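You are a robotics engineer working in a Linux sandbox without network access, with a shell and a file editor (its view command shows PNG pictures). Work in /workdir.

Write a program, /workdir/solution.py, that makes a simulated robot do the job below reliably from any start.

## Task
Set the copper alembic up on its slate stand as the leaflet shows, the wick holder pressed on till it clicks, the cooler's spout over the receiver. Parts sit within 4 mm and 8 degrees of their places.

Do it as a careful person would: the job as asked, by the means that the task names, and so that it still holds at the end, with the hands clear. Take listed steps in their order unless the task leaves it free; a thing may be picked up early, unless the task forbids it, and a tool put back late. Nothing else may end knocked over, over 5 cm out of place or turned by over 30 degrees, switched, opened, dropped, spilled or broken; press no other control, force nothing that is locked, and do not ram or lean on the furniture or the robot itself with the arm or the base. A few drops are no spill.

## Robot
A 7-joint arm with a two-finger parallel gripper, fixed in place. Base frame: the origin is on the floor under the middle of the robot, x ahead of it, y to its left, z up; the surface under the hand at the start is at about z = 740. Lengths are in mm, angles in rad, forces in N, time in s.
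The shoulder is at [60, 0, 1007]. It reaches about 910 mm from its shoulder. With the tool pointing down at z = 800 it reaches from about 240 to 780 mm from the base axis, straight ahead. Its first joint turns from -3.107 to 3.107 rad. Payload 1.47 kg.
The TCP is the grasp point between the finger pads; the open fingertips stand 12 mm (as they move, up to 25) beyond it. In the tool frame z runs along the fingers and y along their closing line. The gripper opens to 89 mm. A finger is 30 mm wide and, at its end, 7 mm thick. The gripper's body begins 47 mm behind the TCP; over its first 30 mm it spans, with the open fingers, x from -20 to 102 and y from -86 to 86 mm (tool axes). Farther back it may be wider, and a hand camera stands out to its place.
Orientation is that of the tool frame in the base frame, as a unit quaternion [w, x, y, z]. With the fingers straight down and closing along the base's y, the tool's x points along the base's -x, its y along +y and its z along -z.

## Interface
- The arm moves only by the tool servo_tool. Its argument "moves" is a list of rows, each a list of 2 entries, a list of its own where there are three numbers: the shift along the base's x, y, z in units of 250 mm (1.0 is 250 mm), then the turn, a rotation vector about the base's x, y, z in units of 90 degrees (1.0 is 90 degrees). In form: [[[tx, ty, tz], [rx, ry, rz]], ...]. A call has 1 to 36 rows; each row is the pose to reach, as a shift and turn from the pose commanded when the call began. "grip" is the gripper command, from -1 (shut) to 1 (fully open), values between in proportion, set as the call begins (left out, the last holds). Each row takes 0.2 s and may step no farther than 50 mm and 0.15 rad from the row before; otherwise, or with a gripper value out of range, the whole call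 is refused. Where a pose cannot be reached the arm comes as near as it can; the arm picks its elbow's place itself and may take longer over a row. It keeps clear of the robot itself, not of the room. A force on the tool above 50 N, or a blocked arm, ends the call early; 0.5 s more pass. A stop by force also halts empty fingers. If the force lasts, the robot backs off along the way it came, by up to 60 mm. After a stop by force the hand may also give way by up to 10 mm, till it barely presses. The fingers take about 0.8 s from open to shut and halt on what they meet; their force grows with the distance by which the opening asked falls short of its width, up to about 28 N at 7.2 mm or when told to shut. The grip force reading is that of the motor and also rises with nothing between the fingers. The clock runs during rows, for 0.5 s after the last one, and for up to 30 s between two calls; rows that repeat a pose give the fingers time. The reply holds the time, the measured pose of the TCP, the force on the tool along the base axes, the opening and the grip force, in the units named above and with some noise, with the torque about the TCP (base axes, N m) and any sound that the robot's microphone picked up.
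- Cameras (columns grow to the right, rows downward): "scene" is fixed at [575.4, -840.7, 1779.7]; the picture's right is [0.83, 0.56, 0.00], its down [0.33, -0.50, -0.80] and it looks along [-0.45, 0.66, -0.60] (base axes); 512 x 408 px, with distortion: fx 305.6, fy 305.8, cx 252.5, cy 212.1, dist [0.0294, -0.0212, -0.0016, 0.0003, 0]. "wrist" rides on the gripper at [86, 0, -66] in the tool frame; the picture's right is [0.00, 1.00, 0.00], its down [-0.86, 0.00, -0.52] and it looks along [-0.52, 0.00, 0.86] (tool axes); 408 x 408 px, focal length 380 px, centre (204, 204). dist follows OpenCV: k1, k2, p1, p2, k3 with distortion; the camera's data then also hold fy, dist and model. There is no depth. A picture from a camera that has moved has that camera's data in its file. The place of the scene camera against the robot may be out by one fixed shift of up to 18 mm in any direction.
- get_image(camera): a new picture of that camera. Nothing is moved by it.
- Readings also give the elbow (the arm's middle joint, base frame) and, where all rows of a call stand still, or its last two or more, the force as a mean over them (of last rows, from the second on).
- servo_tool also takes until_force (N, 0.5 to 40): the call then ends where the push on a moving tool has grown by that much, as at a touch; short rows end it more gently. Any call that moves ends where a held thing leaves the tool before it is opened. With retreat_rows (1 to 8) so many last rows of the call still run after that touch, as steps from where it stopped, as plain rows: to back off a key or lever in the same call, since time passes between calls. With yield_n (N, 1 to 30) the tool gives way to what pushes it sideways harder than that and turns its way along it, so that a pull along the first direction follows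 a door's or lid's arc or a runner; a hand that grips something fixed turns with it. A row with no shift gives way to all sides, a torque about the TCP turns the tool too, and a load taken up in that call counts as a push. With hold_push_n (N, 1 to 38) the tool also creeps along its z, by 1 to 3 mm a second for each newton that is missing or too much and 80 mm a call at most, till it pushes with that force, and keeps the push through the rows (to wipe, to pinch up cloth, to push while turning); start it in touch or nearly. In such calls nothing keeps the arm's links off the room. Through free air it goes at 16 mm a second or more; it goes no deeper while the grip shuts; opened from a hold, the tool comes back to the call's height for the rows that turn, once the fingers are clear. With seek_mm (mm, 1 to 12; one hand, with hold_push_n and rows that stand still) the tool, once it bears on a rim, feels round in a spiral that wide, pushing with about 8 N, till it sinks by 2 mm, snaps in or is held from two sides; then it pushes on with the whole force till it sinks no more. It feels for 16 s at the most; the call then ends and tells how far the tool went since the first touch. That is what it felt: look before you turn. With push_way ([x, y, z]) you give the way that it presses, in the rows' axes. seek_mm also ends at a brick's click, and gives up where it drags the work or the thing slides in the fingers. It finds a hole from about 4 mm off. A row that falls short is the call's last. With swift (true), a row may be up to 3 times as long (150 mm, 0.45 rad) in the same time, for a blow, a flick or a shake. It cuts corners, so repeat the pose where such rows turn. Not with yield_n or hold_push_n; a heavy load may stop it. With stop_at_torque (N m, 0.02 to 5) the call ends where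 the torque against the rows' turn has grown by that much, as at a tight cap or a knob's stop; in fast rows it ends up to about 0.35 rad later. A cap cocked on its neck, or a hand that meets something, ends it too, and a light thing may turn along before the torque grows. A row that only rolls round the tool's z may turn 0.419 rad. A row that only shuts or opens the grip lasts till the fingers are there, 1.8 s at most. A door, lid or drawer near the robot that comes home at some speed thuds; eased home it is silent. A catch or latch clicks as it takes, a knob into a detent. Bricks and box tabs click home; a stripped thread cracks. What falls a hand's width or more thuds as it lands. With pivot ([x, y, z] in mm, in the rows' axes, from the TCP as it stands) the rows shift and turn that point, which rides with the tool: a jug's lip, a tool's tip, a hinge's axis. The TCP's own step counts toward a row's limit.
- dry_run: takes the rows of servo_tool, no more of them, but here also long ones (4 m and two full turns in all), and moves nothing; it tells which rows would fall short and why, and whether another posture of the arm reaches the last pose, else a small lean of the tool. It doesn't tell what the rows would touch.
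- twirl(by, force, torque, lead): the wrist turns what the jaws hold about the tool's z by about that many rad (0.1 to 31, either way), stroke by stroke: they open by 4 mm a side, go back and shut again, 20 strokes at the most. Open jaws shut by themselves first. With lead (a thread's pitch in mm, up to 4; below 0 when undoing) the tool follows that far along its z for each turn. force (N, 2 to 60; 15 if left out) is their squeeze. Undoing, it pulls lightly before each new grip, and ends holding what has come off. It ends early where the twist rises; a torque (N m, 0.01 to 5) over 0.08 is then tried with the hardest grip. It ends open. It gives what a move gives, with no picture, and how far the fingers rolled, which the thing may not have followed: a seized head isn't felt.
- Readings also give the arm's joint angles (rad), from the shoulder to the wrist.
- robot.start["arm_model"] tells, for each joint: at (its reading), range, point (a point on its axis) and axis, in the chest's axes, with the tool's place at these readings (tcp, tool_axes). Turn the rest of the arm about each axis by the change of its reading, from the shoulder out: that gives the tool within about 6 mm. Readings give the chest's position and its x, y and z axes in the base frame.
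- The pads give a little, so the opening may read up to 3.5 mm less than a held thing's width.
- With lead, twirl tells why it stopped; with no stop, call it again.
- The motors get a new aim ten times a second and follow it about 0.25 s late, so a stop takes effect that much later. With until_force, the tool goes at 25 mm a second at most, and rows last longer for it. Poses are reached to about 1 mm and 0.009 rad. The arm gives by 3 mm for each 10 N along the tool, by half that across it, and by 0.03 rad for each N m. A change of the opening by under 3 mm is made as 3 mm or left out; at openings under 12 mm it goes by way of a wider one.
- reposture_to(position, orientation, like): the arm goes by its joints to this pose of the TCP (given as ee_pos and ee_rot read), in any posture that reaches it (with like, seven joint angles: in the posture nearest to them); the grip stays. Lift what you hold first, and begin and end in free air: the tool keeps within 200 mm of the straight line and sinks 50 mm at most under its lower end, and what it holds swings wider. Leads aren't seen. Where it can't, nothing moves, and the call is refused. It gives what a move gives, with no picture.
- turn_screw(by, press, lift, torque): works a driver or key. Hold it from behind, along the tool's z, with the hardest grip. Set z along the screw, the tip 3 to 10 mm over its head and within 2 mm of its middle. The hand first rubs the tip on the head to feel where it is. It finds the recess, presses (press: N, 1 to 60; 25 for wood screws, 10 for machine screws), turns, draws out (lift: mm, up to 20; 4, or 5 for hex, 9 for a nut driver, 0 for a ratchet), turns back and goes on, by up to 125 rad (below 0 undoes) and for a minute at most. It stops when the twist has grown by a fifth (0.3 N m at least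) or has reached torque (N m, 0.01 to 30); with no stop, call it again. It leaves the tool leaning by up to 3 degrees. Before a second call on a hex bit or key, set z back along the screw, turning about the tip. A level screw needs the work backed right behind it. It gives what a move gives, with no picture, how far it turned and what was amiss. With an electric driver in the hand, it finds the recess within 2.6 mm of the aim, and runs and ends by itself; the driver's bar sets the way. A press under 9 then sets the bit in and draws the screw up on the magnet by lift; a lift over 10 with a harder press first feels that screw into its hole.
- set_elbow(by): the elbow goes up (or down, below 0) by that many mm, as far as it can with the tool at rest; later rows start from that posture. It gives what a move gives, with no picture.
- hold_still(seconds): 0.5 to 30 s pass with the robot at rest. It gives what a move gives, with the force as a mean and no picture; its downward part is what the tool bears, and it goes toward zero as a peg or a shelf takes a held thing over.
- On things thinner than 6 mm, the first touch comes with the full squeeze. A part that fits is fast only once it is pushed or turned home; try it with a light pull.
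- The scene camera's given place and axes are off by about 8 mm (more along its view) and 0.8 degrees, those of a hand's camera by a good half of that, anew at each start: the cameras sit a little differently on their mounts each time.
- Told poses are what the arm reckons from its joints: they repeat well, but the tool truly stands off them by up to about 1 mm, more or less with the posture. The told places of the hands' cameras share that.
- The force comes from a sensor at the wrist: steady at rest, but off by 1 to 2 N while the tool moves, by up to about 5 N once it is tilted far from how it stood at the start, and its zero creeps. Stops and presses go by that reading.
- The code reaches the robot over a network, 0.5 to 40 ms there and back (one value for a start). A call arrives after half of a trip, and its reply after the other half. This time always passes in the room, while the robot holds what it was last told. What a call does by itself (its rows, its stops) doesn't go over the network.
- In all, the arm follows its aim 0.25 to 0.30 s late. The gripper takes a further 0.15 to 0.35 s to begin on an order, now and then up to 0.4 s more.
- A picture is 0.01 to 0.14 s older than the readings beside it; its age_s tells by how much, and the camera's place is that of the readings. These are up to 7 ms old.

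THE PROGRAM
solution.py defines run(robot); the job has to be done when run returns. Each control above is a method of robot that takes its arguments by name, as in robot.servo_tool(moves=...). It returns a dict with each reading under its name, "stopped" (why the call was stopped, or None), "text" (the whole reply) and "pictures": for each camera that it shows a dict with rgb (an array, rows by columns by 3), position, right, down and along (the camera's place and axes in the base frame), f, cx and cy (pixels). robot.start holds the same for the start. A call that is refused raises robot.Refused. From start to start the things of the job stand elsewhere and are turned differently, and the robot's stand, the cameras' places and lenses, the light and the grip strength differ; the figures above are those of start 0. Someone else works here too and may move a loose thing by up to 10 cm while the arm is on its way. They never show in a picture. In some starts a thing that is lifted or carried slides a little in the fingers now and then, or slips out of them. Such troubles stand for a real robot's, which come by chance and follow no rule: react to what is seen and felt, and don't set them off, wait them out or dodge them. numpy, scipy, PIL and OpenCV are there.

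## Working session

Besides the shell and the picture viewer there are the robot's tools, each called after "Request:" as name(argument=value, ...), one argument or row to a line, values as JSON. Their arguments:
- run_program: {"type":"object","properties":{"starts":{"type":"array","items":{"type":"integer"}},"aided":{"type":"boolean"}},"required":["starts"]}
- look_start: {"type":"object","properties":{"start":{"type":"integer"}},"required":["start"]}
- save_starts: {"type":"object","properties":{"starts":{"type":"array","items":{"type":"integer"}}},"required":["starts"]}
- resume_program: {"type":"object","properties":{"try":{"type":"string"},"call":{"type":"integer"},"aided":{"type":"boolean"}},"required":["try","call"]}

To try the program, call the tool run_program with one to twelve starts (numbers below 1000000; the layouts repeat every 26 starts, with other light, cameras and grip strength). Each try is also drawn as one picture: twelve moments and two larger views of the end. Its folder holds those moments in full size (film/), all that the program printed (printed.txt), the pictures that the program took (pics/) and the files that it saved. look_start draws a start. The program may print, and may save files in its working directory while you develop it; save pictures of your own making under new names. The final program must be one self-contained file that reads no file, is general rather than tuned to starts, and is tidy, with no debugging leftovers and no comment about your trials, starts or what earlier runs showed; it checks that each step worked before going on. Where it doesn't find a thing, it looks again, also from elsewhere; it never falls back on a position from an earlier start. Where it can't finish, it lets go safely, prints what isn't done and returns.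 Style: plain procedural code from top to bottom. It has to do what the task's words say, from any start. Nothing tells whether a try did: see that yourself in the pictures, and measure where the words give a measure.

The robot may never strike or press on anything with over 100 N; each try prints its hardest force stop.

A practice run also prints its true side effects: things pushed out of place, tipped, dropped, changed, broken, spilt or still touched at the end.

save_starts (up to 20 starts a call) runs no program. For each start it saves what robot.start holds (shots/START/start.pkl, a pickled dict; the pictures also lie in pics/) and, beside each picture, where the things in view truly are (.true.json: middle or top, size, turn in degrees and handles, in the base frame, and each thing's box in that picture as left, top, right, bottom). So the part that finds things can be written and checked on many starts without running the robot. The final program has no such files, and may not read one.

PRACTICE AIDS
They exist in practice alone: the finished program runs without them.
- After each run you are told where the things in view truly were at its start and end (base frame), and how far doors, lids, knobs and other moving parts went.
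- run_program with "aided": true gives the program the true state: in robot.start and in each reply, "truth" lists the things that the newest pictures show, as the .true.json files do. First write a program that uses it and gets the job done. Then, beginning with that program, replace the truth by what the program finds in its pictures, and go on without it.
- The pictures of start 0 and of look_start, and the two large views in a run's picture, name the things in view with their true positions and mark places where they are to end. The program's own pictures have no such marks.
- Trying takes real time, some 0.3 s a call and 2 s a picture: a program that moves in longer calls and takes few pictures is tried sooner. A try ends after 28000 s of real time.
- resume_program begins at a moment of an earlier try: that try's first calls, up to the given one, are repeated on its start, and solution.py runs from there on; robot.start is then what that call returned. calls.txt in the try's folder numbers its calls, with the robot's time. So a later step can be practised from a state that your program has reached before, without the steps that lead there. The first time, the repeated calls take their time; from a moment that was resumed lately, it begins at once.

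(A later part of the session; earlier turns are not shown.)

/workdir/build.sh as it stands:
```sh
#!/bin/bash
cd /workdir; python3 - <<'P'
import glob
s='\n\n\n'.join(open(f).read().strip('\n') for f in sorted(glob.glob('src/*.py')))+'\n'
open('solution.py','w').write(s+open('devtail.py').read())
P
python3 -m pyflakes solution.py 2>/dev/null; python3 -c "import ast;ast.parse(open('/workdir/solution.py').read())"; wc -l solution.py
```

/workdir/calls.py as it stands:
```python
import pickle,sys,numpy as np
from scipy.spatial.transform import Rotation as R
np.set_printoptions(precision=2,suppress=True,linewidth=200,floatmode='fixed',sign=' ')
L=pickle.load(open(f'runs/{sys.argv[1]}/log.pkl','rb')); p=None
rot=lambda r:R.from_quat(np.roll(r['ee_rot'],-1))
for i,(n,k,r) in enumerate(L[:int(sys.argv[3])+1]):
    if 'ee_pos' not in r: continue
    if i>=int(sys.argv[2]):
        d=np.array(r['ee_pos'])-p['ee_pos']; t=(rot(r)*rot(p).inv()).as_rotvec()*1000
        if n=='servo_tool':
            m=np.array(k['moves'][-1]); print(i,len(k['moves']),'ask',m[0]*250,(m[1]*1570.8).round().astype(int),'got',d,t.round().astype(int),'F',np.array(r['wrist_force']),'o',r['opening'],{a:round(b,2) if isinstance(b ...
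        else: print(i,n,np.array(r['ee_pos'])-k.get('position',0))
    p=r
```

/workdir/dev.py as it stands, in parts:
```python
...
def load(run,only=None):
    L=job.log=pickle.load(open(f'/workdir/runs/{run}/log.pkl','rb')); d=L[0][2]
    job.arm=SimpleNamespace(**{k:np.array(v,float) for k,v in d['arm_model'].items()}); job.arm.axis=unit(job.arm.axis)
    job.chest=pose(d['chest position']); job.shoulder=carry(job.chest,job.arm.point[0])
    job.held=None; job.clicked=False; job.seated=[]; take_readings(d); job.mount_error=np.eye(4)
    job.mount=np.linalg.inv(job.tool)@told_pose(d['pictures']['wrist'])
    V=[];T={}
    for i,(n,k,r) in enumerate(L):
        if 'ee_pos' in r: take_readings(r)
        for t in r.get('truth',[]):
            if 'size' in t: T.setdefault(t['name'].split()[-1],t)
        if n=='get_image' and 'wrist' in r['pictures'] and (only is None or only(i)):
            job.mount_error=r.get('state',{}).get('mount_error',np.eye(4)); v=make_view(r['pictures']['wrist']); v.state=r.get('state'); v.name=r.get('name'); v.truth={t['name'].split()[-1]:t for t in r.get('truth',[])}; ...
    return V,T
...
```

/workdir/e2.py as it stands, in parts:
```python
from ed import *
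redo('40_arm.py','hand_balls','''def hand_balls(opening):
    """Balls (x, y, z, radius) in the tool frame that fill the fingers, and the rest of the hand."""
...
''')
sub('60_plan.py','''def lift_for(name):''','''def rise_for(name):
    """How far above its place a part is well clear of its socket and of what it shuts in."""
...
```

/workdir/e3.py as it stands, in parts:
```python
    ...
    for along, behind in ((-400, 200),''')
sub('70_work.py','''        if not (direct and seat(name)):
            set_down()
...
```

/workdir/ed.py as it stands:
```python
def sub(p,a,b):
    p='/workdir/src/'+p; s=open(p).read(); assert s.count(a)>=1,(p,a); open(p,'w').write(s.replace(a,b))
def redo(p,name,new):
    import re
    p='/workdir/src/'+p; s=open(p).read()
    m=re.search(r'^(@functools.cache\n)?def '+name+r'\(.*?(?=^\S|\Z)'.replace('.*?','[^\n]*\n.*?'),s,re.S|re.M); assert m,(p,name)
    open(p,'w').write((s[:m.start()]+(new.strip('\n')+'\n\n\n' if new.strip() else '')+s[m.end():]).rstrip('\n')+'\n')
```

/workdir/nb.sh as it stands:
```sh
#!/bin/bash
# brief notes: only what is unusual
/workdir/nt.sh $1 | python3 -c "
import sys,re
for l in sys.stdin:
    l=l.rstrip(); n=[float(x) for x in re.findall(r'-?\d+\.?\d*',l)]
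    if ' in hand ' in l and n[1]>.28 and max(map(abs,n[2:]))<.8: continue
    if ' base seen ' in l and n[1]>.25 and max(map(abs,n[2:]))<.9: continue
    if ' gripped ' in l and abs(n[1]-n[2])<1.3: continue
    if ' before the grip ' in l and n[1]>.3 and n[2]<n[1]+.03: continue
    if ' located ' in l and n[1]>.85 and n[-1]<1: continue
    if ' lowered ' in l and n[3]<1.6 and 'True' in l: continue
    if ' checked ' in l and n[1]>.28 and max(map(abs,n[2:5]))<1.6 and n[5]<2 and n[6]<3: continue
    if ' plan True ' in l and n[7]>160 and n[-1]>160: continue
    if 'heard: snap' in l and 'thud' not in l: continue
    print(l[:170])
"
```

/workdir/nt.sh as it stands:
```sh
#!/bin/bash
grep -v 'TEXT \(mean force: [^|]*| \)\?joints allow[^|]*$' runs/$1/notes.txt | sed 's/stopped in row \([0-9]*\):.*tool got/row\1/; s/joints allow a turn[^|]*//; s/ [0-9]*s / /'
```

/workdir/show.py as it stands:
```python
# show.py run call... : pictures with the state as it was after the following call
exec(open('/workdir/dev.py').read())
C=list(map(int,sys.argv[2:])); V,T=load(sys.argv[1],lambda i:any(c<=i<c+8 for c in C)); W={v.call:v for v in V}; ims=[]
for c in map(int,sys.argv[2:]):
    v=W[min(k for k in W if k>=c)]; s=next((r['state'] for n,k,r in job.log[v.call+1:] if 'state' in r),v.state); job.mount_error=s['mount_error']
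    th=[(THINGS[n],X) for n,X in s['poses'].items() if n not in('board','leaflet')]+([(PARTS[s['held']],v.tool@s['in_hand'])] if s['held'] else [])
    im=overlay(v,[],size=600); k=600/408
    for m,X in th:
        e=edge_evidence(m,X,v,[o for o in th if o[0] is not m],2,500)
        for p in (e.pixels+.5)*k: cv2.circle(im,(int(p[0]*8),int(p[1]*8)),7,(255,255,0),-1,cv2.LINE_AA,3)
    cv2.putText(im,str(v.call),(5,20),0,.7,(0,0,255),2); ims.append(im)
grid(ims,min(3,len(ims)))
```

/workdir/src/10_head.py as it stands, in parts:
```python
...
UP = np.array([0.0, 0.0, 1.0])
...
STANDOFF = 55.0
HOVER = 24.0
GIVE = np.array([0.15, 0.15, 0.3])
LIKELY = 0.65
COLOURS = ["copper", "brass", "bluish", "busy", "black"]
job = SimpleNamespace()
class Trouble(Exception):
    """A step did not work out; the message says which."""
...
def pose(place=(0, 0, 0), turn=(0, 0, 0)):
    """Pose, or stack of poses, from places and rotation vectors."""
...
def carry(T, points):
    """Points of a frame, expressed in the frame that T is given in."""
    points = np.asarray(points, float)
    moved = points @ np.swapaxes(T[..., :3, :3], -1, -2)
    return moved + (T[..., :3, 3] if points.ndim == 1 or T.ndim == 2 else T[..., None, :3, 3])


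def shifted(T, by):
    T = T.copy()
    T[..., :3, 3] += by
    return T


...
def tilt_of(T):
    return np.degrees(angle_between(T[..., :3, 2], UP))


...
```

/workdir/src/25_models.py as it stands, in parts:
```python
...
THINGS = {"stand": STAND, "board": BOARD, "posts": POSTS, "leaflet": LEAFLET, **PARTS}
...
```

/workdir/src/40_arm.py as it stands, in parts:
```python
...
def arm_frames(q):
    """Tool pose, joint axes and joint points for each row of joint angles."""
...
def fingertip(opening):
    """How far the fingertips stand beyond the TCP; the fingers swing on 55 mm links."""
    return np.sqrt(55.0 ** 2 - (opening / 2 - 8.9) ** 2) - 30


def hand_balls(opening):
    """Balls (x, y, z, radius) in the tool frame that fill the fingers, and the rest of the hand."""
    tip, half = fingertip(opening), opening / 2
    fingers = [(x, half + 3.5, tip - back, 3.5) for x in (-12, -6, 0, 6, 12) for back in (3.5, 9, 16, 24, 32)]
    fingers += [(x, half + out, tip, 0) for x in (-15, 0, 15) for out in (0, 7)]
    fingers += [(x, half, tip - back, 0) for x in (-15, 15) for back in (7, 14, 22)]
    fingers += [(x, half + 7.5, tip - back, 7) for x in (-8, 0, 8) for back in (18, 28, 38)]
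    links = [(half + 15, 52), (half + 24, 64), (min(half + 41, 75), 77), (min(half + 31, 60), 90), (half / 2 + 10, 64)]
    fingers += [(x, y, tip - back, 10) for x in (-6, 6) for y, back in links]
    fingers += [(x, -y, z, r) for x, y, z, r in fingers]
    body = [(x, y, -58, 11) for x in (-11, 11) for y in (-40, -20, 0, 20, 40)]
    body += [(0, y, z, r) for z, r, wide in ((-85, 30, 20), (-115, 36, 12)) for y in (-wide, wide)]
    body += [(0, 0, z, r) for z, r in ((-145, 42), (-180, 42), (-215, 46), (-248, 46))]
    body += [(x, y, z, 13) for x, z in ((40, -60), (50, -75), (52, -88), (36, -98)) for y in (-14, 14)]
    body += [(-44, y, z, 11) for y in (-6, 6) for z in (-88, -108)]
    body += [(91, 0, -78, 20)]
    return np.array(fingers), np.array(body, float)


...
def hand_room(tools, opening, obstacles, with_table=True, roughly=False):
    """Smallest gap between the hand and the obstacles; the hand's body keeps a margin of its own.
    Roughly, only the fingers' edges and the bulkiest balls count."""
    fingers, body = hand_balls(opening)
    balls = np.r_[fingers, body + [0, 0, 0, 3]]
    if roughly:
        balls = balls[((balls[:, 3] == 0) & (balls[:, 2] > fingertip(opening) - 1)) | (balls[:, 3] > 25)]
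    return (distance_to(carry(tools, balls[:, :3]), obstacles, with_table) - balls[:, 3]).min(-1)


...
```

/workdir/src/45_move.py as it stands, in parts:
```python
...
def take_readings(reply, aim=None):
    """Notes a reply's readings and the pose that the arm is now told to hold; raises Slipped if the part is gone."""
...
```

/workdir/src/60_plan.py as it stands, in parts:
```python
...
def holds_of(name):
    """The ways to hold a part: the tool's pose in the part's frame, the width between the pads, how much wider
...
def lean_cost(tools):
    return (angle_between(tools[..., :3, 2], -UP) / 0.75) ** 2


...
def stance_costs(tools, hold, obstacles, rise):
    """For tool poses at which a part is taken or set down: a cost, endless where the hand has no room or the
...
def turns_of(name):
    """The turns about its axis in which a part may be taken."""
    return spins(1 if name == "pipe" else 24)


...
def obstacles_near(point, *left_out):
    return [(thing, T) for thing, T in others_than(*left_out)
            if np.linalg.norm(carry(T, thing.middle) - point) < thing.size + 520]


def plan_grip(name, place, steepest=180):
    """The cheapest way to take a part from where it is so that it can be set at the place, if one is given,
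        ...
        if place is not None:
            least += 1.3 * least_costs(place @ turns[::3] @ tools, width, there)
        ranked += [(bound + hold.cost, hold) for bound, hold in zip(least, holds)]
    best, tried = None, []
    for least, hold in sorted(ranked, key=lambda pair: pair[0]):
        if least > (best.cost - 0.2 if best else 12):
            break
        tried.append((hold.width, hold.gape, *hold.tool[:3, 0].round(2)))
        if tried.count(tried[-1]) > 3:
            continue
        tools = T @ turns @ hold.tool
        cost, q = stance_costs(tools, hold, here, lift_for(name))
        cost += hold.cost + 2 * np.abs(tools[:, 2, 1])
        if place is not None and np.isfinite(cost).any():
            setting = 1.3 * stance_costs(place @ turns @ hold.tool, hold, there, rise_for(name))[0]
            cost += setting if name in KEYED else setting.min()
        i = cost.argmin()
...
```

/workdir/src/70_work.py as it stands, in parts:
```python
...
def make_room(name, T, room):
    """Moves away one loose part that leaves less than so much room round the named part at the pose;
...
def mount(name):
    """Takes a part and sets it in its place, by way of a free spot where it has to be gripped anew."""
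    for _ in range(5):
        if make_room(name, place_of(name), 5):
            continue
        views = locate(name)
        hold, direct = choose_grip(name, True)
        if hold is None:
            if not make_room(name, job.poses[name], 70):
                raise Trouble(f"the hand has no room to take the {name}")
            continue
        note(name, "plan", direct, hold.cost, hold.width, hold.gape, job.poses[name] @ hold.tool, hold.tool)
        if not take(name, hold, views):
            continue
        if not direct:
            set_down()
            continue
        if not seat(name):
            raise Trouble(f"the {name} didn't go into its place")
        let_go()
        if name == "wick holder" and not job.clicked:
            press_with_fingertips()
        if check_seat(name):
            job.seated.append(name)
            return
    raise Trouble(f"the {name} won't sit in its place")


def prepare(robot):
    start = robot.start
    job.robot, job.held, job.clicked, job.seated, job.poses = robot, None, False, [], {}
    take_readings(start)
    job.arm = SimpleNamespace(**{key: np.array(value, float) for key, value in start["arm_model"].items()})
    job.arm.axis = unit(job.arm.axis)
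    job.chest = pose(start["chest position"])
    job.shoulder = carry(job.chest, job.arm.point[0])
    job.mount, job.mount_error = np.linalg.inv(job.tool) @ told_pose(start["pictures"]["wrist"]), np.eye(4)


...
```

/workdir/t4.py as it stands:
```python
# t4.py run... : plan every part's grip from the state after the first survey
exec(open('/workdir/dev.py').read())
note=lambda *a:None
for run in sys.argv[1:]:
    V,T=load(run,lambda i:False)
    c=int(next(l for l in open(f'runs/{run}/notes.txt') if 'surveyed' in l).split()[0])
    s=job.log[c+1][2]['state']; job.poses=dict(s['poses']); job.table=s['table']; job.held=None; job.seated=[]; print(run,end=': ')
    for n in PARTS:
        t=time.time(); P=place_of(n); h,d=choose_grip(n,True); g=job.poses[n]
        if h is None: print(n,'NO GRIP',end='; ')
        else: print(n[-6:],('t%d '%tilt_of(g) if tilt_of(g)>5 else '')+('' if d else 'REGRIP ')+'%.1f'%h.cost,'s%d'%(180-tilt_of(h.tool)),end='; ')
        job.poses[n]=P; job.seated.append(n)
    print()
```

```bash
cd /workdir && cat > e4.py <<'EOF'
from ed import *
sub('40_arm.py','for y in (-6, 6) for z in (-88, -108)]','for y in (-5, 5) for z in (-91, -108)]')
sub('40_arm.py','''        balls = balls[((balls[:, 3] == 0) & (balls[:, 2] > fingertip(opening) - 1)) | (balls[:, 3] > 25)]''','''        edges = (balls[:, 3] == 0) & (balls[:, 2] > fingertip(opening) - 1)
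        balls = balls[edges | (balls[:, 3] > 20) | (np.abs(balls[:, 0]) > 30) | (np.abs(balls[:, 1]) > opening / 2 + 30)]''')
sub('40_arm.py',"only the fingers' edges and the bulkiest balls count","only the fingers' edges and the outermost balls count")
sub('60_plan.py','if tried.count(tried[-1]) > 3:','if tried.count(tried[-1]) > (3 if best else 10):')
EOF
python3 e4.py && ./build.sh && time OMP_NUM_THREADS=1 python3 t4.py 016_start21 016_start8 016_start14 016_start5
```

```text
1886 solution.py
016_start21: burner 1.0 s0; wick holder NO GRIP; stove t17 0.3 s11; boiler 0.1 s0; column 0.0 s0; insert t29 2.7 s33; dome 0.4 s0; ceiver 0.6 s11; cooler 0.0 s0; coil 0.3 s11; pipe 0.1 s0; 
016_start8: burner 1.0 s0; holder t91 5.6 s33; stove 0.0 s0; boiler 0.1 s0; column 0.0 s0; insert 0.8 s0; dome 0.4 s0; ceiver 0.6 s11; cooler 0.0 s0; coil t92 6.2 s45; pipe 0.1 s0; 
016_start14: burner 1.0 s0; holder 2.3 s11; stove 0.0 s0; boiler t105 REGRIP 6.1 s78; column 0.0 s0; insert 0.8 s0; dome 0.4 s0; ceiver 0.6 s11; cooler 0.0 s0; coil 0.0 s0; pipe 0.1 s0; 
016_start5: burner 1.0 s0; holder 2.3 s11; stove 0.0 s0; boiler 0.1 s0; column t91 REGRIP 0.3 s112; insert 0.8 s0; dome 0.4 s0; ceiver 0.6 s11; cooler 0.0 s0; coil 0.0 s0; pipe 0.1 s0; 
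real	0m54.165s
user	0m53.190s
sys	0m0.866s
```

```bash
cd /workdir && cat > t3.py <<'EOF'
exec(open('/workdir/dev.py').read())
V,T=load('016_start21',lambda i:False)
s=job.log[96][2]['state']; job.poses=dict(s['poses']); job.table=s['table']
n='wick holder'; T=job.poses.get(n, job.log[97][2]['state']['poses'][n]); job.poses[n]=T
print(T[:3,3],T[:3,2],job.table,carry(np.linalg.inv(job.poses['board']),T[:3,3]))
T=T@pose(turn=np.arctan2(T[2,1],T[2,0])*UP)
rows=[]
for h in holds_of(n):
    tools=T@turns_of(n)@h.tool; k=lean_cost(tools)<5
    if not k.any(): continue
    tools=tools[k]
    r={o:np.min([hand_room(tools@pose(-b*UP),h.width+h.gape,[(THINGS[o],job.poses[o])],False) for b in (0,14,30)]+[hand_room(shifted(tools,u*UP),h.width,[(THINGS[o],job.poses[o])],False) for u in (0,13,27,45)],0) for o in ('pipe','board','posts','leaflet')}
    r['table']=hand_room(tools,h.width,[])
    m=np.min(list(r.values()),0); i=m.argmax()
    rows.append((m[i],round(180-tilt_of(h.tool)),round(180-tilt_of(tools[i])),h.gape,round(h.cost,1),{o:round(float(x[i]),1) for o,x in r.items()}))
for r in sorted(rows,key=lambda r:-r[0])[:8]: print(r)
EOF
OMP_NUM_THREADS=1 python3 t3.py
```

```text
[633.31 390.58 752.1 ] [ 0.76  0.65 -0.03] 740.754085691644 [-20.24 144.24  -0.66]
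(np.float64(3.0076414651462393), 90, 2, 17, np.float64(0.7), {'pipe': 3.0, 'board': 10.0, 'posts': 23.1, 'leaflet': 3.5, 'table': 4.5})
(np.float64(3.0076414651462393), 90, 2, 9, np.float64(1.2), {'pipe': 3.0, 'board': 10.3, 'posts': 23.1, 'leaflet': 3.5, 'table': 4.5})
(np.float64(2.921886795188925), 90, 15, 17, np.float64(1.2), {'pipe': 4.7, 'board': 11.1, 'posts': 11.6, 'leaflet': 5.2, 'table': 2.9})
(np.float64(2.921886795188925), 90, 15, 9, np.float64(1.7), {'pipe': 4.7, 'board': 11.1, 'posts': 11.6, 'leaflet': 5.2, 'table': 2.9})
(np.float64(0.6779980431474364), 90, 15, 17, np.float64(1.3), {'pipe': 9.6, 'board': 16.0, 'posts': 14.6, 'leaflet': 0.7, 'table': 2.8})
(np.float64(0.6779980431474364), 90, 15, 9, np.float64(1.8), {'pipe': 9.6, 'board': 15.9, 'posts': 14.6, 'leaflet': 0.7, 'table': 2.8})
(np.float64(0.47958118178985387), 90, 2, 17, np.float64(0.7), {'pipe': 2.6, 'board': 9.9, 'posts': 20.7, 'leaflet': 1.7, 'table': 0.5})
(np.float64(0.47958118178985387), 90, 2, 9, np.float64(1.2), {'pipe': 2.6, 'board': 10.2, 'posts': 20.7, 'leaflet': 1.7, 'table': 0.5})
```

```bash
cd /workdir && cat >> t3.py <<'EOF'
print(plan_grip(n,None))
s=job.log[49][2]['state']; 
c=int(next(l for l in open(f'runs/016_start21/notes.txt') if 'surveyed' in l).split()[0]); s=job.log[c+1][2]['state']; print(s['poses'][n][:3,3],s['poses'][n][:3,2])
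h=[h for h in holds_of(n) if round(180-tilt_of(h.tool))==90 and h.gape==17]
for x in h:
    c,q=stance_costs(T@turns_of(n)@x.tool,x,obstacles_near(T[:3,3],n),45)
    if np.isfinite(c).any(): print(x.tool[:3,3],c.min())
EOF
OMP_NUM_THREADS=1 python3 t3.py | tail -n +10
```

```text
namespace(tool=array([[  0.  ,   0.65,   0.76, -14.38],
       [  0.  ,  -0.76,   0.65, -12.36],
       [  1.  ,   0.  ,  -0.  ,  13.  ],
       [  0.  ,   0.  ,   0.  ,   1.  ]]), width=22, gape=17, q=array([ 0.6 ,  1.18, -0.  ,  0.75, -0.  ,  1.24, -0.11]), cost=np.float64(1.411479999707567))
[633.87 389.68 751.59] [ 0.75  0.65 -0.07]
[21.96  0.   13.  ] 0.7343258143585094
[18.96  0.   13.  ] 0.6721466663742338
```

```bash
cd /workdir && cat > e5.py <<'EOF'
from ed import *
sub('40_arm.py','body + [0, 0, 0, 3]','body + [0, 0, 0, job.margin]')
sub('10_head.py','HOVER = 24.0\n','HOVER = 24.0\nBODY_MARGIN = 3.0\n')
sub('70_work.py','''            if not make_room(name, job.poses[name], 70):
                raise Trouble(f"the hand has no room to take the {name}")
            continue
''','''            if not make_room(name, job.poses[name], 70):
                job.margin = max(job.margin - 2, -1)
            continue
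''')
sub('70_work.py','''    for _ in range(5):
        if make_room''','''    job.margin = BODY_MARGIN
    for _ in range(7):
        if make_room''')
sub('70_work.py','''    raise Trouble(f"the {name} won't sit in its place")''','''    raise Trouble(f"the {name} can't be brought into its place")''')
sub('70_work.py','''    take_readings(start)
''','''    job.margin = BODY_MARGIN
    take_readings(start)
''')
EOF
python3 e5.py && ./build.sh && sed -i 's/job.held=None; job.clicked=False;/job.held=None; job.margin=3; job.clicked=False;/' dev.py && grep -n "margin" dev.py | cut -c1-80
```

```text
1889 solution.py
8:    job.held=None; job.margin=3; job.clicked=False; job.seated=[]; take_readin
```

Request:
run_program(
  starts=[1,2,6,7,21,24],
  aided=true,
)

```text
start 1: the program ran to its end; ended at 680 s after 450 calls; force stops 0; side effects: none; picture: runs/019_start1/film.png
truly, at the start (base frame, mm): glass spirit burner middle [539.0, 202.0, 768.0], turned 60.0 degrees; slotted iron stove middle [467.0, 272.0, 784.0], turned 21.0 degrees; round copper boiler middle [286.0, 554.0, 793.0], turned 133.0 degrees; copper herb column middle [399.0, 478.0, 781.0], turned -45.0 degrees; packed herb insert middle [296.0, 446.0, 778.0], turned 55.0 degrees; copper onion dome middle [337.0, 741.0, 762.0], turned -130.0 degrees; blue banded receiver middle [687.0, 135.0, 777.0], turned 158.0 degrees; spouted copper cooler middle [774.0, 214.0, 789.0], turned -32.0 degrees; copper cooling coil middle [755.0, 105.0, 804.0], turned -133.0 degrees; swan neck pipe middle [615.0, 410.0, 817.0], turned -45.0 degrees
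truly, at the end (base frame, mm): slotted iron stove middle [485.0, 406.0, 802.0], turned 21.0 degrees; round copper boiler middle [485.0, 406.0, 869.0], turned 103.0 degrees; copper herb column middle [486.0, 406.0, 929.0], turned -60.0 degrees; copper onion dome middle [485.0, 405.0, 982.0], turned 30.0 degrees; blue banded receiver middle [619.0, 273.0, 795.0], turned -128.0 degrees; spouted copper cooler middle [587.0, 304.0, 874.0], turned -45.0 degrees; copper cooling coil middle [575.0, 314.0, 893.0], turned -103.0 degrees; swan neck pipe middle [530.0, 360.0, 994.0], turned -45.0 degrees
The alembic is set up.

start 2: the program ran to its end; ended at 778 s after 502 calls; force stops 0; side effects: none; picture: runs/019_start2/film.png
truly, at the start (base frame, mm): glass spirit burner middle [278.0, 340.0, 768.0], turned 150.0 degrees; slotted iron stove middle [226.0, 446.0, 784.0], turned -45.0 degrees; round copper boiler middle [172.0, 534.0, 793.0], turned -144.0 degrees; copper herb column middle [340.0, 565.0, 781.0], turned 114.0 degrees; packed herb insert middle [428.0, 601.0, 771.0], turned -102.0 degrees; copper onion dome middle [276.0, 667.0, 785.0], turned -145.0 degrees; blue banded receiver middle [720.0, 362.0, 758.0], turned -44.0 degrees; spouted copper cooler middle [420.0, 212.0, 789.0], turned 28.0 degrees; copper cooling coil middle [611.0, 101.0, 804.0], turned -59.0 degrees; swan neck pipe middle [509.0, 446.0, 817.0], turned -45.0 degrees; brass wick holder middle [571.0, 224.0, 763.0], turned 153.0 degrees; slate alembic stand middle [438.0, 382.0, 801.0], turned -45.0 degrees; alembic parts board middle [431.0, 375.0, 789.0], turned -45.0 degrees
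truly, at the end (base frame, mm): slotted iron stove middle [378.0, 442.0, 802.0], turned -60.0 degrees; round copper boiler middle [378.0, 442.0, 869.0], turned -174.0 degrees; copper herb column middle [378.0, 443.0, 929.0], turned 99.0 degrees; copper onion dome middle [378.0, 442.0, 982.0], turned -161.0 degrees; blue banded receiver middle [513.0, 308.0, 795.0], turned 122.0 degrees; spouted copper cooler middle [482.0, 340.0, 874.0], turned -44.0 degrees; copper cooling coil middle [471.0, 351.0, 893.0], turned -29.0 degrees; swan neck pipe middle [424.0, 396.0, 994.0], turned -44.0 degrees
Trouble: the receiver didn't go into its place.
The alembic is set up.

start 6: the program ran to its end; ended at 649 s after 442 calls; force stops 0; side effects: none; picture: runs/019_start6/film.png
truly, at the start (base frame, mm): glass spirit burner middle [365.0, 260.0, 768.0], turned 179.0 degrees; slotted iron stove middle [261.0, 410.0, 784.0], turned -45.0 degrees; round copper boiler middle [186.0, 530.0, 793.0], turned -82.0 degrees; copper herb column middle [415.0, 578.0, 781.0], turned 11.0 degrees; packed herb insert middle [260.0, 296.0, 759.0], turned -44.0 degrees; copper onion dome middle [338.0, 636.0, 785.0], turned -31.0 degrees; blue banded receiver middle [460.0, 212.0, 777.0], turned -103.0 degrees; spouted copper cooler middle [553.0, 101.0, 789.0], turned 87.0 degrees; copper cooling coil middle [717.0, -14.0, 764.0], turned 40.0 degrees; swan neck pipe middle [544.0, 410.0, 817.0], turned -45.0 degrees
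truly, at the end (base frame, mm): slotted iron stove middle [413.0, 406.0, 802.0], turned -60.0 degrees; round copper boiler middle [413.0, 405.0, 869.0], turned -112.0 degrees; copper herb column middle [413.0, 404.0, 929.0], turned 11.0 degrees; copper onion dome middle [412.0, 404.0, 982.0], turned -45.0 degrees; blue banded receiver middle [548.0, 272.0, 795.0], turned -104.0 degrees; spouted copper cooler middle [516.0, 303.0, 874.0], turned -45.0 degrees; copper cooling coil middle [505.0, 314.0, 893.0], turned 7.0 degrees; swan neck pipe middle [458.0, 359.0, 994.0], turned -44.0 degrees
The alembic is set up.

start 7: the program ran to its end; ended at 699 s after 446 calls; force stops 0; side effects: none; picture: runs/019_start7/film.png
truly, at the start (base frame, mm): glass spirit burner middle [425.0, 96.0, 763.0], turned 144.0 degrees; slotted iron stove middle [297.0, 304.0, 784.0], turned -45.0 degrees; round copper boiler middle [238.0, 449.0, 793.0], turned 137.0 degrees; copper herb column middle [475.0, 504.0, 771.0], turned 86.0 degrees; packed herb insert middle [337.0, 473.0, 778.0], turned 83.0 degrees; copper onion dome middle [539.0, 484.0, 763.0], turned -70.0 degrees; blue banded receiver middle [701.0, 220.0, 777.0], turned -119.0 degrees; spouted copper cooler middle [587.0, -33.0, 789.0], turned -140.0 degrees; copper cooling coil middle [778.0, -98.0, 764.0], turned 134.0 degrees; swan neck pipe middle [580.0, 304.0, 817.0], turned -45.0 degrees; slate alembic stand middle [509.0, 241.0, 801.0], turned -45.0 degrees; alembic parts board middle [502.0, 234.0, 789.0], turned -45.0 degrees
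truly, at the end (base frame, mm): slotted iron stove middle [449.0, 301.0, 802.0], turned -45.0 degrees; round copper boiler middle [449.0, 301.0, 869.0], turned 107.0 degrees; copper herb column middle [448.0, 300.0, 929.0], turned -19.0 degrees; copper onion dome middle [449.0, 300.0, 982.0], turned -114.0 degrees; blue banded receiver middle [584.0, 166.0, 795.0], turned -44.0 degrees; spouted copper cooler middle [553.0, 198.0, 874.0], turned -45.0 degrees; copper cooling coil middle [542.0, 208.0, 893.0], turned -76.0 degrees; swan neck pipe middle [496.0, 254.0, 994.0], turned -44.0 degrees
The alembic is set up.

start 21: the program ran to its end; ended at 628 s after 408 calls; force stops 0; side effects: none; picture: runs/019_start21/film.png
truly, at the start (base frame, mm): glass spirit burner middle [478.0, 163.0, 768.0], turned -108.0 degrees; slotted iron stove middle [372.0, 209.0, 779.0], turned 11.0 degrees; round copper boiler middle [290.0, 477.0, 793.0], turned 88.0 degrees; copper herb column middle [399.0, 407.0, 781.0], turned -45.0 degrees; packed herb insert middle [459.0, 572.0, 771.0], turned -123.0 degrees; copper onion dome middle [384.0, 528.0, 785.0], turned -45.0 degrees; blue banded receiver middle [532.0, 94.0, 777.0], turned 82.0 degrees; spouted copper cooler middle [747.0, 149.0, 789.0], turned 50.0 degrees; copper cooling coil middle [806.0, 92.0, 804.0], turned 73.0 degrees; swan neck pipe middle [615.0, 340.0, 817.0], turned -45.0 degrees; brass wick holder middle [642.0, 399.0, 751.0], turned -49.0 degrees; slate alembic stand middle [544.0, 276.0, 801.0], turned -45.0 degrees
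truly, at the end (base frame, mm): slotted iron stove middle [484.0, 336.0, 802.0], turned 28.0 degrees; round copper boiler middle [484.0, 337.0, 869.0], turned 58.0 degrees; copper herb column middle [485.0, 336.0, 929.0], turned -45.0 degrees; copper onion dome middle [485.0, 336.0, 982.0], turned -59.0 degrees; blue banded receiver middle [619.0, 202.0, 795.0], turned 111.0 degrees; spouted copper cooler middle [588.0, 234.0, 874.0], turned -45.0 degrees; copper cooling coil middle [578.0, 244.0, 893.0], turned 87.0 degrees; swan neck pipe middle [532.0, 290.0, 994.0], turned -44.0 degrees
The alembic is set up.

start 24: the program ran to its end; ended at 1376 s after 864 calls; force stops 0; side effects: none; picture: runs/019_start24/film.png
truly, at the start (base frame, mm): glass spirit burner middle [517.0, 76.0, 764.0], turned -32.0 degrees; slotted iron stove middle [193.0, 393.0, 780.0], turned -128.0 degrees; round copper boiler middle [130.0, 596.0, 780.0], turned 110.0 degrees; copper herb column middle [263.0, 457.0, 781.0], turned 69.0 degrees; packed herb insert middle [457.0, 573.0, 771.0], turned 142.0 degrees; copper onion dome middle [273.0, 618.0, 785.0], turned 13.0 degrees; blue banded receiver middle [433.0, 209.0, 777.0], turned -121.0 degrees; spouted copper cooler middle [754.0, 293.0, 783.0], turned 27.0 degrees; copper cooling coil middle [762.0, 26.0, 764.0], turned -44.0 degrees; swan neck pipe middle [544.0, 410.0, 817.0], turned -45.0 degrees; brass wick holder middle [601.0, 176.0, 763.0], turned -133.0 degrees; slate alembic stand middle [474.0, 347.0, 801.0], turned -45.0 degrees; alembic parts board middle [467.0, 340.0, 789.0], turned -45.0 degrees
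truly, at the end (base frame, mm): slotted iron stove middle [414.0, 406.0, 802.0], turned -114.0 degrees; round copper boiler middle [413.0, 406.0, 869.0], turned -96.0 degrees; copper herb column middle [414.0, 406.0, 929.0], turned 54.0 degrees; copper onion dome middle [414.0, 406.0, 982.0], turned -16.0 degrees; blue banded receiver middle [548.0, 272.0, 795.0], turned -121.0 degrees; spouted copper cooler middle [518.0, 306.0, 874.0], turned -37.0 degrees; copper cooling coil middle [506.0, 315.0, 893.0], turned -138.0 degrees; swan neck pipe middle [460.0, 361.0, 994.0], turned -44.0 degrees
Trouble: the coil slipped out of the fingers.
Trouble: the receiver can't be brought into its place.
Trouble: the cooler isn't to be found.
The alembic is set up.
```

```bash
cd /workdir && ./nb.sh 019_start24 | grep -v "pressed\|holder bore" | cut -c1-140
```

```text
40 surveyed [] []
46 burner located 0.90 <[523.4 81.9 751.5] t34.7>
46 burner plan True 1.93 22 17 <[505.9 64.2 794.0] t156.6> <[2.59 2.64 49.1] t168.7>
92 wick holder lowered True [0.17 -0.09 6.6] [0.00 -0.20 1.30] [0.10 0.30 0.10]
111 stove located 1.07 <[201.5 401.1 751.3] t21.4>
140 boiler located 1.10 <[158.9 568.7 791.2] t105.6>
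140 boiler plan False 5.4 46 17 <[91.5 625.4 780.7] t139.2> <[7.2 -11.9 87.5] t112.5>
174 boiler gripped 44.4 46 [0.10 0.60 0.40]
227 herb insert located 1.01 <[447.5 563.1 749.2] t31.1>
227 herb insert plan True 2.85 13.0 17 <[468.9 584.4 810.1] t177.3> <[-3.93 -3.91 67.8] t146.2>
291 narrow route 5.5
312 cooler located 1.02 <[734.7 281.1 750.4] t12.2>
312 cooler plan True 0.72 58 17 <[738.7 283.2 797.7] t169.1> <[-5.0 -2.91 47.1] t157.5>
318 cooler gripped 56.1 58 [0.30 0.20 0.70]
343 coil located 0.96 <[724.7 61.5 765.6] t91.4>
343 coil plan False 6.8 16 17 <[783.6 -8.7 780.4] t147.6> <[-19.0 4.71 90.7] t101.2>
352 STOPPED reposture_to the held thing left the tool; the commanded pose is now the measured one
352 TROUBLE the coil slipped out of the fingers
405 cooler checked 0.12 [-2.72 1.57 3.03] 5.7 7.4
409 receiver checked 0.12 [4.66 -0.31 6.3] 13.2 0
413 dome checked 0.36 [0.78 2.96 -0.74] 0.89 0
460 surveyed [burner wick holder stove boiler column herb insert dome] [cooler coil]
464 receiver located 0.67 <[675.3 -25.1 739.8] t0.0>
467 receiver before the grip 0.27 0.22 <[675.2 -25.2 739.7] t0.0>
469 receiver at the grip row6 19.1 [-0.50 0.40 0.90]
475 receiver located 0.64 <[662.2 -35.9 736.6] t0.0>
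481 receiver searched <[677.1 -22.8 742.1] t10.2>
487 receiver located 0.68 <[659.9 -20.5 739.5] t0.0>
490 receiver before the grip 0.23 0.30 <[659.7 -20.4 739.5] t0.0>
497 receiver searched <[669.0 -35.2 738.1] t0.0>
501 receiver located 0.67 <[672.8 -20.3 737.5] t0.0>
504 receiver before the grip 0.19 0.27 <[672.8 -20.3 737.3] t0.0>
511 receiver searched <[671.3 -22.2 740.6] t0.0>
515 receiver located 0.68 <[671.7 -20.4 742.7] t0.0>
518 receiver before the grip 0.17 0.27 <[671.8 -20.4 742.6] t0.0>
525 receiver searched <[671.1 -23.6 739.9] t0.0>
529 receiver located 0.67 <[670.4 -20.3 735.9] t0.0>
532 receiver before the grip 0.16 0.26 <[670.4 -20.3 735.7] t0.0>
539 receiver searched <[671.6 -25.0 739.5] t0.0>
543 receiver located 0.67 <[662.2 -28.6 738.6] t0.0>
546 receiver before the grip 0.25 0.30 <[662.2 -28.6 738.6] t0.0>
548 receiver at the grip row3 43.1 [0.20 0.40 -0.10]
554 receiver located 0.65 <[678.3 -20.3 742.2] t16.9>
560 receiver searched <[666.6 -24.3 739.2] t0.0>
564 receiver located 0.67 <[665.2 -15.8 735.5] t0.0>
567 receiver before the grip 0.26 0.28 <[665.2 -15.8 735.6] t0.0>
570 receiver gripped 24.0 36 [0.00 0.60 0.00]
572 TROUBLE the receiver can't be brought into its place
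668 surveyed [burner wick holder stove boiler column herb insert dome] [cooler]
684 receiver in hand 0.42 [-1.04 -0.03 -0.46] [-0.12 -2.37 0.02]
691 receiver bore [0.30 0.09 1.04] [0.21 0.55 -0.02] [0.40 0.90 4.90]
700 TROUBLE the cooler isn't to be found
790 surveyed [burner wick holder stove boiler column herb insert dome receiver cooler] []
832 pipe in hand 0.32 [9.7 0.32 -5.7] [-0.37 5.6 0.01]
836 pipe lowered True [0.28 0.02 4.55] [0.00 1.00 0.70] [0.30 0.80 0.10]
837 pipe bore [-0.32 0.42 3.25] [-0.93 -1.13 0.11] [-1.10 1.00 4.50]
838 pipe bore [-0.72 0.52 2.95] [-0.87 -1.28 -0.01] [-0.90 1.10 5.0]
```

```bash
cd /workdir && ./nt.sh 019_start2 | grep "receiver\|TROUBLE\|narrow" | cut -c1-140
```

```text
274 receiver located 0.97 <[703.3 343.2 757.5] t90.3>
274 receiver plan False 0.14 36 17 <[716.8 357.0 775.3] t169.0> <[-12.8 -12.5 19.2] t78.8>
277 receiver before the grip 0.48 0.48 <[703.4 343.1 757.6] t90.3>
280 receiver gripped 36.0 36 [0.40 -0.40 0.00]
285 receiver in hand 0.34 [0.00 -0.02 -0.09] [0.00 0.00 -0.01]
288 receiver lowered True [0.24 0.79 -0.56] [0.50 -0.20 0.30] [0.80 -0.10 -0.60]
298 receiver located 0.85 <[97.5 602.3 758.1] t90.7>
298 receiver plan True 3.37 36 17 <[61.9 574.0 776.0] t123.1> <[-13.2 -12.9 45.3] t146.2>
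303 receiver before the grip 0.39 0.39 <[97.5 602.3 758.1] t90.8>
306 receiver gripped 36.0 36 [-0.20 -0.50 0.20]
308 receiver in hand 0.44 [-1.41 0.29 0.27] [-0.06 -2.50 -0.02]
308 narrow route 10.0
312 narrow route 10.0
314 narrow route 10.0
320 TROUBLE the receiver didn't go into its place
323 receiver in hand 0.42 [0.01 0.00 -0.02] [-0.01 0.02 0.01]
326 receiver lowered True [0.23 0.96 1.39] [0.30 -0.30 0.40] [0.20 -0.40 -0.50]
383 receiver located 0.89 <[78.9 587.6 739.4] t0.0>
383 receiver plan True 0.59 36 17 <[82.9 573.6 777.6] t168.8> <[3.96 -14.0 38.2] t168.7>
386 receiver before the grip 0.38 0.38 <[79.0 587.6 739.4] t0.0>
389 receiver gripped 35.7 36 [0.70 -0.40 0.20]
391 receiver in hand 0.42 [0.07 0.21 0.15] [-0.03 -0.07 0.00]
391 narrow route 7.0
395 receiver in hand 0.45 [-0.01 -0.12 0.02] [0.00 -0.02 -0.00]
395 receiver base seen 0.47 [0.18 -0.26 0.00]
399 receiver lowered True [-0.06 -0.16 0.31] [0.90 -0.50 0.50] [0.50 -0.40 -0.40]
408 receiver checked 0.38 [0.49 -0.01 0.30] 0.27 0
498 receiver checked 0.38 [0.42 -0.15 0.41] 0.20 0
```

```bash
cd /workdir && python3 calls.py 019_start2 308 322 | cut -c1-150; ./nt.sh 019_start2 | sed -n '/^308/,/^323/p' | cut -c1-200; python3 calls.py 019_start24 347 354 | cut -c1-150; python3 show.py 019_start24 346 403 407 462 790 832
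```

```text
310 11 ask [  -0.75 -200.20  206.32] [-2 -3  4] got [  -6.70 -166.60  195.10] [ 7 -1 -4] F [-0.20 -0.20 -0.50] o 36.0 {} 
312 13 ask [   2.43 -200.06  330.38] [ 0  0 -2] got [  0.40   0.70  23.90] [ 12 -13 -10] F [-0.40 -0.30 -0.70] o 36.0 {} 
314 10 ask [   2.49 -200.41  249.87] [-2  0  1] got [ 0.00  0.00  0.00] [-1 -1  2] F [-0.40 -0.30 -0.50] o 36.0 {} 
316 10 ask [   2.34 -200.44  250.25] [ 0  1 -1] got [ 0.00  0.00  0.00] [ 0  0  0] F [-0.40 -0.20 -0.60] o 36.0 {} 
318 6 ask [  0.25  -0.45 180.25] [ 0  1 -1] got [-2.10  8.80 75.70] [ 14 -11  -6] F [-0.30 -0.30 -0.50] o 36.0 {} 
320 6 ask [  1.59 -90.01 180.77] [ 1  1  0] got [ 0.20  0.00 -0.40] [-1  0  2] F [-0.30 -0.20 -0.60] o 36.0 {} 
321 reposture_to [ 0.15  0.27 -0.16]
322 reposture_to [-0.02  0.52 -0.13]
308 receiver in hand 0.44 [-1.41 0.29 0.27] [-0.06 -2.50 -0.02]
308 narrow route 10.0
309 REFUSED reposture_to it found no way there; nothing moved
310 TEXT out of reach, approached as far as the arm can: row 10 (row 10: the arm would meet the robot's body; short by 13.0 mm and 0.0 rad)
311 REFUSED reposture_to it found no way there; nothing moved
312 TEXT out of reach, approached as far as the arm can: row 1 (row 1: the arm would meet the robot's body; short by 10.0 mm and 0.0 rad)
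312 narrow route 10.0
313 REFUSED reposture_to it found no way there; nothing moved
314 TEXT out of reach, approached as far as the arm can: row 1 (row 1: the arm would meet the robot's body; short by 33.0 mm and 0.017 rad)
314 narrow route 10.0
315 REFUSED reposture_to it found no way there; nothing moved
316 TEXT out of reach, approached as far as the arm can: row 1 (row 1: the arm would meet the robot's body; short by 33.0 mm and 0.017 rad)
317 REFUSED reposture_to it found no way there; nothing moved
318 TEXT out of reach, approached as far as the arm can: row 3 (row 3: the arm would meet the robot's body; short by 19.0 mm and 0.0 rad)
319 REFUSED reposture_to it found no way there; nothing moved
320 TEXT out of reach, approached as far as the arm can: row 1 (row 1: the arm would meet the robot's body; short by 36.0 mm and 0.017 rad)
320 TROUBLE the receiver didn't go into its place
323 receiver in hand 0.42 [0.01 0.00 -0.02] [-0.01 0.02 0.01]
347 2 ask [  3.62  10.05 -16.80] [-1 -1  0] got [  3.70  10.00 -16.60] [ 0  0  0] F [ 0.20  0.30  0.60] o 33.6 {'until_force': 6} 
348 9 ask [  6.49  17.58 -29.56] [ 0  0  0] got [  6.60  17.00 -29.60] [ 0  0  0] F [ 0.20  0.10  0.30] o 33.6 {'until_force': 6} 
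349 1 ask [ 0.00  0.00  0.00] [ 0  0  0] got [-0.40  0.30 -0.10] [ 0  0  0] F [ 0.30  0.30  0.20] o 15.9 {'grip': -0.91} 
350 8 ask [  0.00   0.00  45.00] [ 0  0  0] got [-0.20  0.30 44.40] [ 6  2  0] F [ 0.10  0.30 -1.10] o 15.9 {} 
351 reposture_to [ 0.08 -0.02 -1.78]
352 reposture_to [ 26.11  17.19 -26.38]
353 reposture_to [ 0.75 -0.09 -1.17]
354 reposture_to [ 0.22  0.46 -1.00]
```

View /workdir/v/a.png

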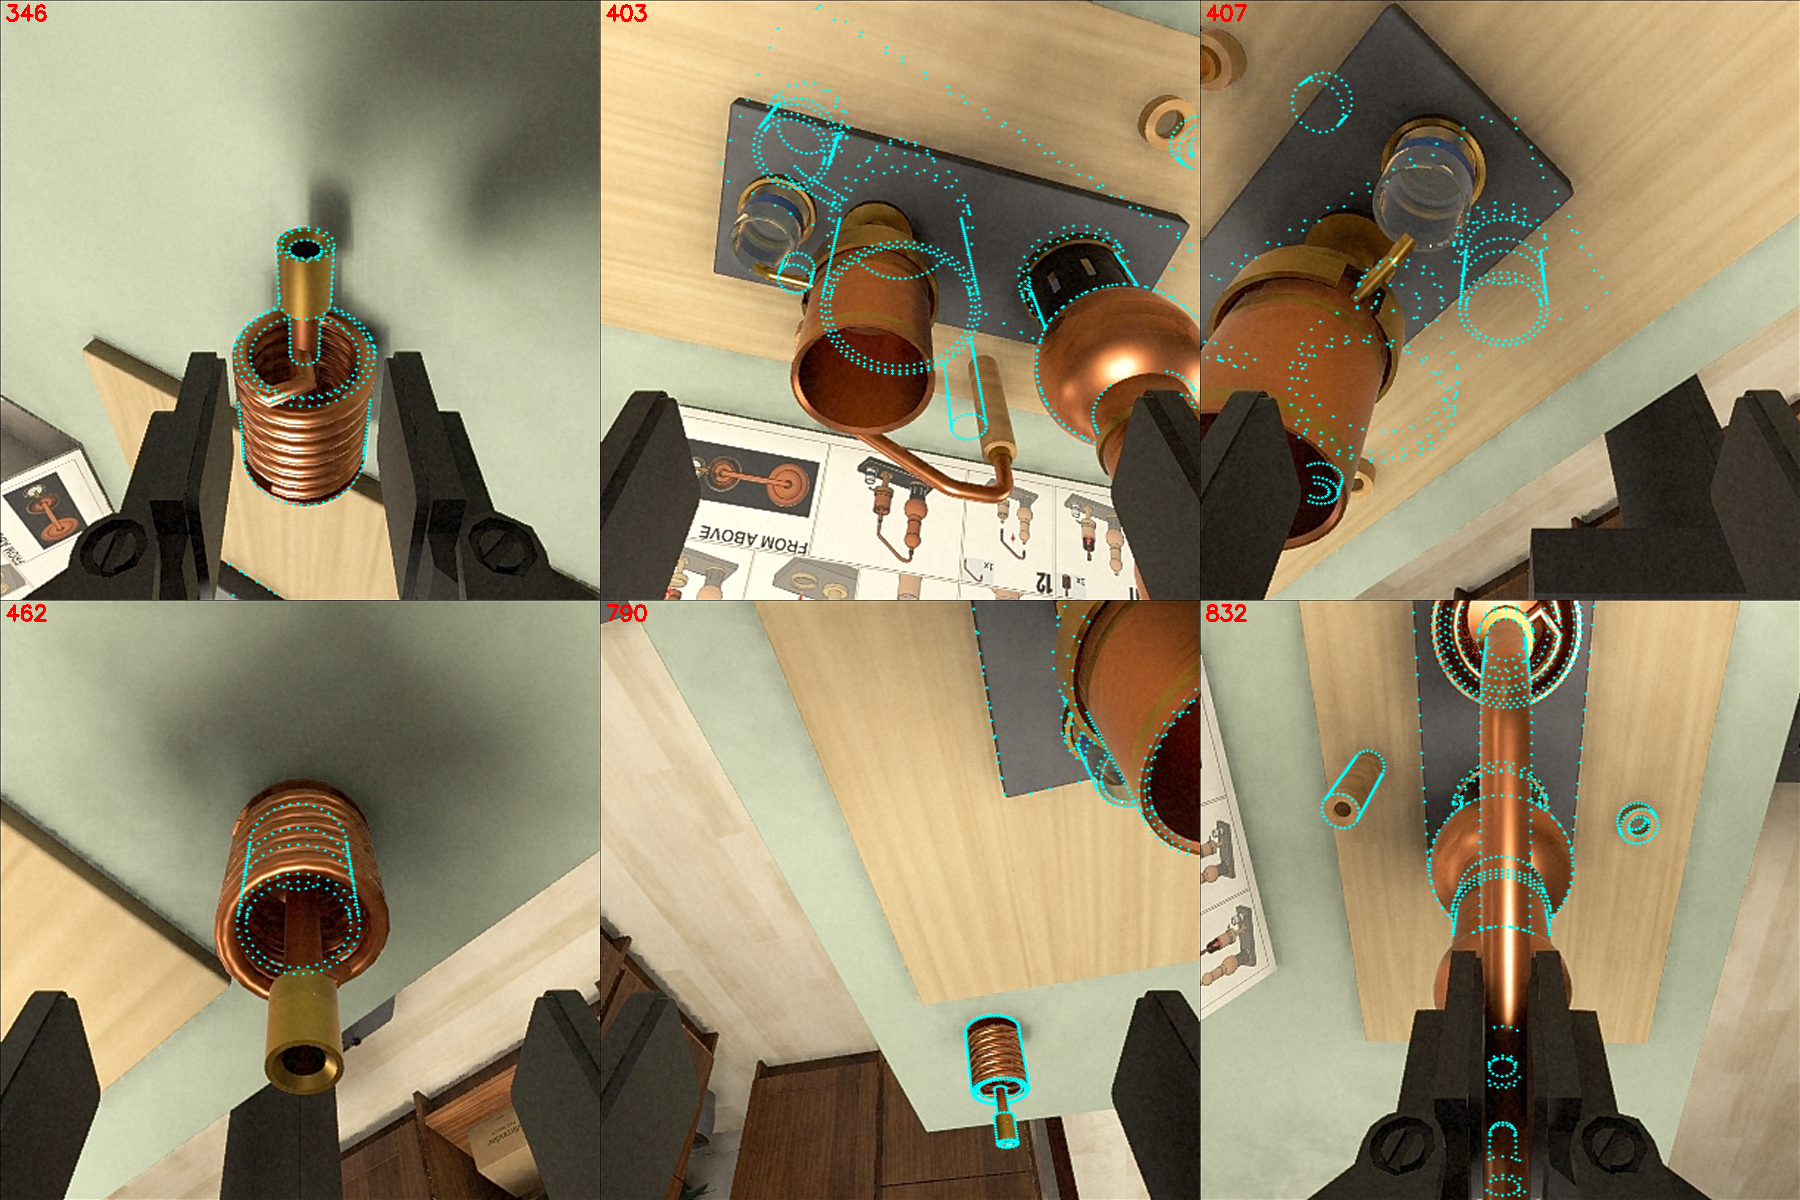

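```bash
cd /workdir && cat > t5.py <<'EOF'
exec(open('/workdir/dev.py').read())
V,T=load('019_start2',lambda i:False)
print(job.arm.range.T)
for c in range(308,323):
    n,k,r=job.log[c]
    if 'ee_pos' in r:
        q=np.array(r['joint angles']); Tt,ax,pt=arm_frames(q[None]); print(c,q,'tcp',Tt[0,:3,3].round(),'z',Tt[0,:3,2],'wrist',pt[0,4].round(),'el',pt[0,3].round())
    else: 
        q=np.array(k['like']); Tt,ax,pt=arm_frames(q[None]); print(c,'  REF',q,'tcp',Tt[0,:3,3].round(),'wrist',pt[0,4].round())
import glob
Q=[]
for f in sorted(glob.glob('runs/01[569]*/log.pkl')):
    L=pickle.load(open(f,'rb'))
    Q+=[r['joint angles'] for n,k,r in L if 'joint angles' in r and 'body' not in r['text']]
    ref=[(i,np.round(k['like'],1).tolist()) for i,(n,k,r) in enumerate(L) if 'refused' in r and 'like' in k]
    if ref and '019_start2/' not in f: print(f,ref[:4])
Q=np.array(Q); print(Q.min(0),Q.max(0)); W=arm_frames(Q)[2][:,4]-job.shoulder; print(np.sort(np.linalg.norm(W,axis=1))[[0,10,50,200]],np.sort(np.linalg.norm(W[:,:2],axis=1))[[0,10,50,200]])
np.save('v/Q.npy',Q)
EOF
OMP_NUM_THREADS=1 python3 t5.py | cut -c1-190
```

```text
[[-3.05 -2.02 -3.05 -0.05 -3.05 -1.66 -3.05]
 [ 3.05  2.06  3.05  3.16  3.05  3.11  3.05]]Traceback (most recent call last):
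  File "/workdir/t5.py", line 9, in <module>
    q=np.array(k['like']); Tt,ax,pt=arm_frames(q[None]); print(c,'  REF',q,'tcp',Tt[0,:3,3].round(),'wrist',pt[0,4].round())
               ~^^^^^^^^
KeyError: 'like'
```

```bash
cd /workdir && sed -i "s/^    else: $/    elif 'like' in k:/" t5.py && OMP_NUM_THREADS=1 python3 t5.py | cut -c1-170
```

```text
[[-3.05 -2.02 -3.05 -0.05 -3.05 -1.66 -3.05]
 [ 3.05  2.06  3.05  3.16  3.05  3.11  3.05]]
309   REF [ 1.97 -0.57  0.07  2.65 -1.09  1.12  1.91] tcp [  61.  374. 1027.] wrist [ -46.  197. 1183.]
310 [ 1.98 -0.41  0.03  2.56 -1.16  1.09  1.98] tcp [  55.  407. 1016.] z [ 0.66  0.52 -0.54] wrist [ -52.  234. 1174.] el [  87.  -65. 1297.]
311   REF [ 1.9  -0.88  0.31  1.95 -0.78  1.8   1.16] tcp [  58.  207. 1346.] wrist [ -75.   13. 1453.]
312 [ 2.72 -0.53 -0.56  2.51 -1.33  1.44  2.03] tcp [  56.  408. 1039.] z [ 0.67  0.52 -0.52] wrist [ -54.  235. 1197.] el [ 172.  -19. 1282.]
313   REF [ 2.64 -0.85  0.11  2.11 -1.02  2.16  1.56] tcp [  58.  208. 1289.] wrist [ -62.   18. 1417.]
314 [ 2.72 -0.53 -0.56  2.51 -1.33  1.44  2.03] tcp [  56.  408. 1040.] z [ 0.67  0.53 -0.52] wrist [ -54.  235. 1197.] el [ 172.  -19. 1282.]
315   REF [ 2.64 -0.85  0.11  2.11 -1.02  2.16  1.56] tcp [  58.  208. 1290.] wrist [ -62.   18. 1417.]
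316 [ 2.72 -0.53 -0.56  2.51 -1.33  1.44  2.03] tcp [  56.  408. 1040.] z [ 0.67  0.53 -0.52] wrist [ -54.  235. 1197.] el [ 172.  -19. 1282.]
317   REF [ 2.71 -0.57 -0.4   2.11 -1.23  1.68  1.65] tcp [  56.  408. 1220.] wrist [ -61.  220. 1354.]
318 [ 3.   -0.65 -0.67  2.34 -1.38  1.71  1.92] tcp [  54.  417. 1116.] z [ 0.68  0.53 -0.51] wrist [ -60.  237. 1263.] el [ 209.   11. 1265.]
319   REF [ 2.91 -0.69 -0.27  2.   -1.27  2.06  1.58] tcp [  55.  327. 1296.] wrist [ -66.  136. 1421.]
320 [ 3.   -0.65 -0.67  2.34 -1.38  1.71  1.92] tcp [  54.  417. 1115.] z [ 0.68  0.53 -0.51] wrist [ -60.  238. 1262.] el [ 208.   11. 1265.]
321 [ 2.09  0.12 -0.23  1.74 -0.53  1.6   1.35] tcp [  50.  459. 1048.] z [ 0.58 -0.11 -0.81] wrist [ -73.  416. 1271.] el [  28.   80. 1292.]
322 [1.3  0.9  0.09 1.13 0.33 1.49 0.77] tcp [ 94. 596. 830.] z [-0.45 -0.25 -0.86] wrist [ 191.  589. 1069.] el [ 125.  254. 1149.]
runs/019_start1/log.pkl [(231, [1.2, 0.8, 0.1, 1.1, 0.2, 1.5, 2.3]), (262, [2.0, 0.6, -0.2, 1.7, -0.9, 1.6, 2.4]), (264, [1.9, 1.0, -0.2, 1.3, -0.8, 1.6, 2.3]), (273, [1.
runs/019_start6/log.pkl [(213, [1.2, 0.0, 0.0, 2.7, -0.8, -0.3, -0.8]), (215, [1.4, 0.5, 0.0, 2.5, -0.2, -0.8, 0.0]), (355, [2.2, 0.3, -0.1, 2.2, -0.9, 1.8, 2.6]), (357, 
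runs/019_start7/log.pkl [(360, [2.2, 0.1, -0.2, 2.1, -1.1, 2.1, 2.3]), (362, [1.9, 1.1, -0.2, 1.3, -1.1, 1.8, 2.4])]
[-1.75 -1.06 -0.87  0.55 -1.96 -1.27 -2.86] [2.09 1.41 0.92 3.02 2.5  2.24 2.96]
[175.25 223.39 278.3  338.13] [152.41 195.42 253.87 313.58]
```

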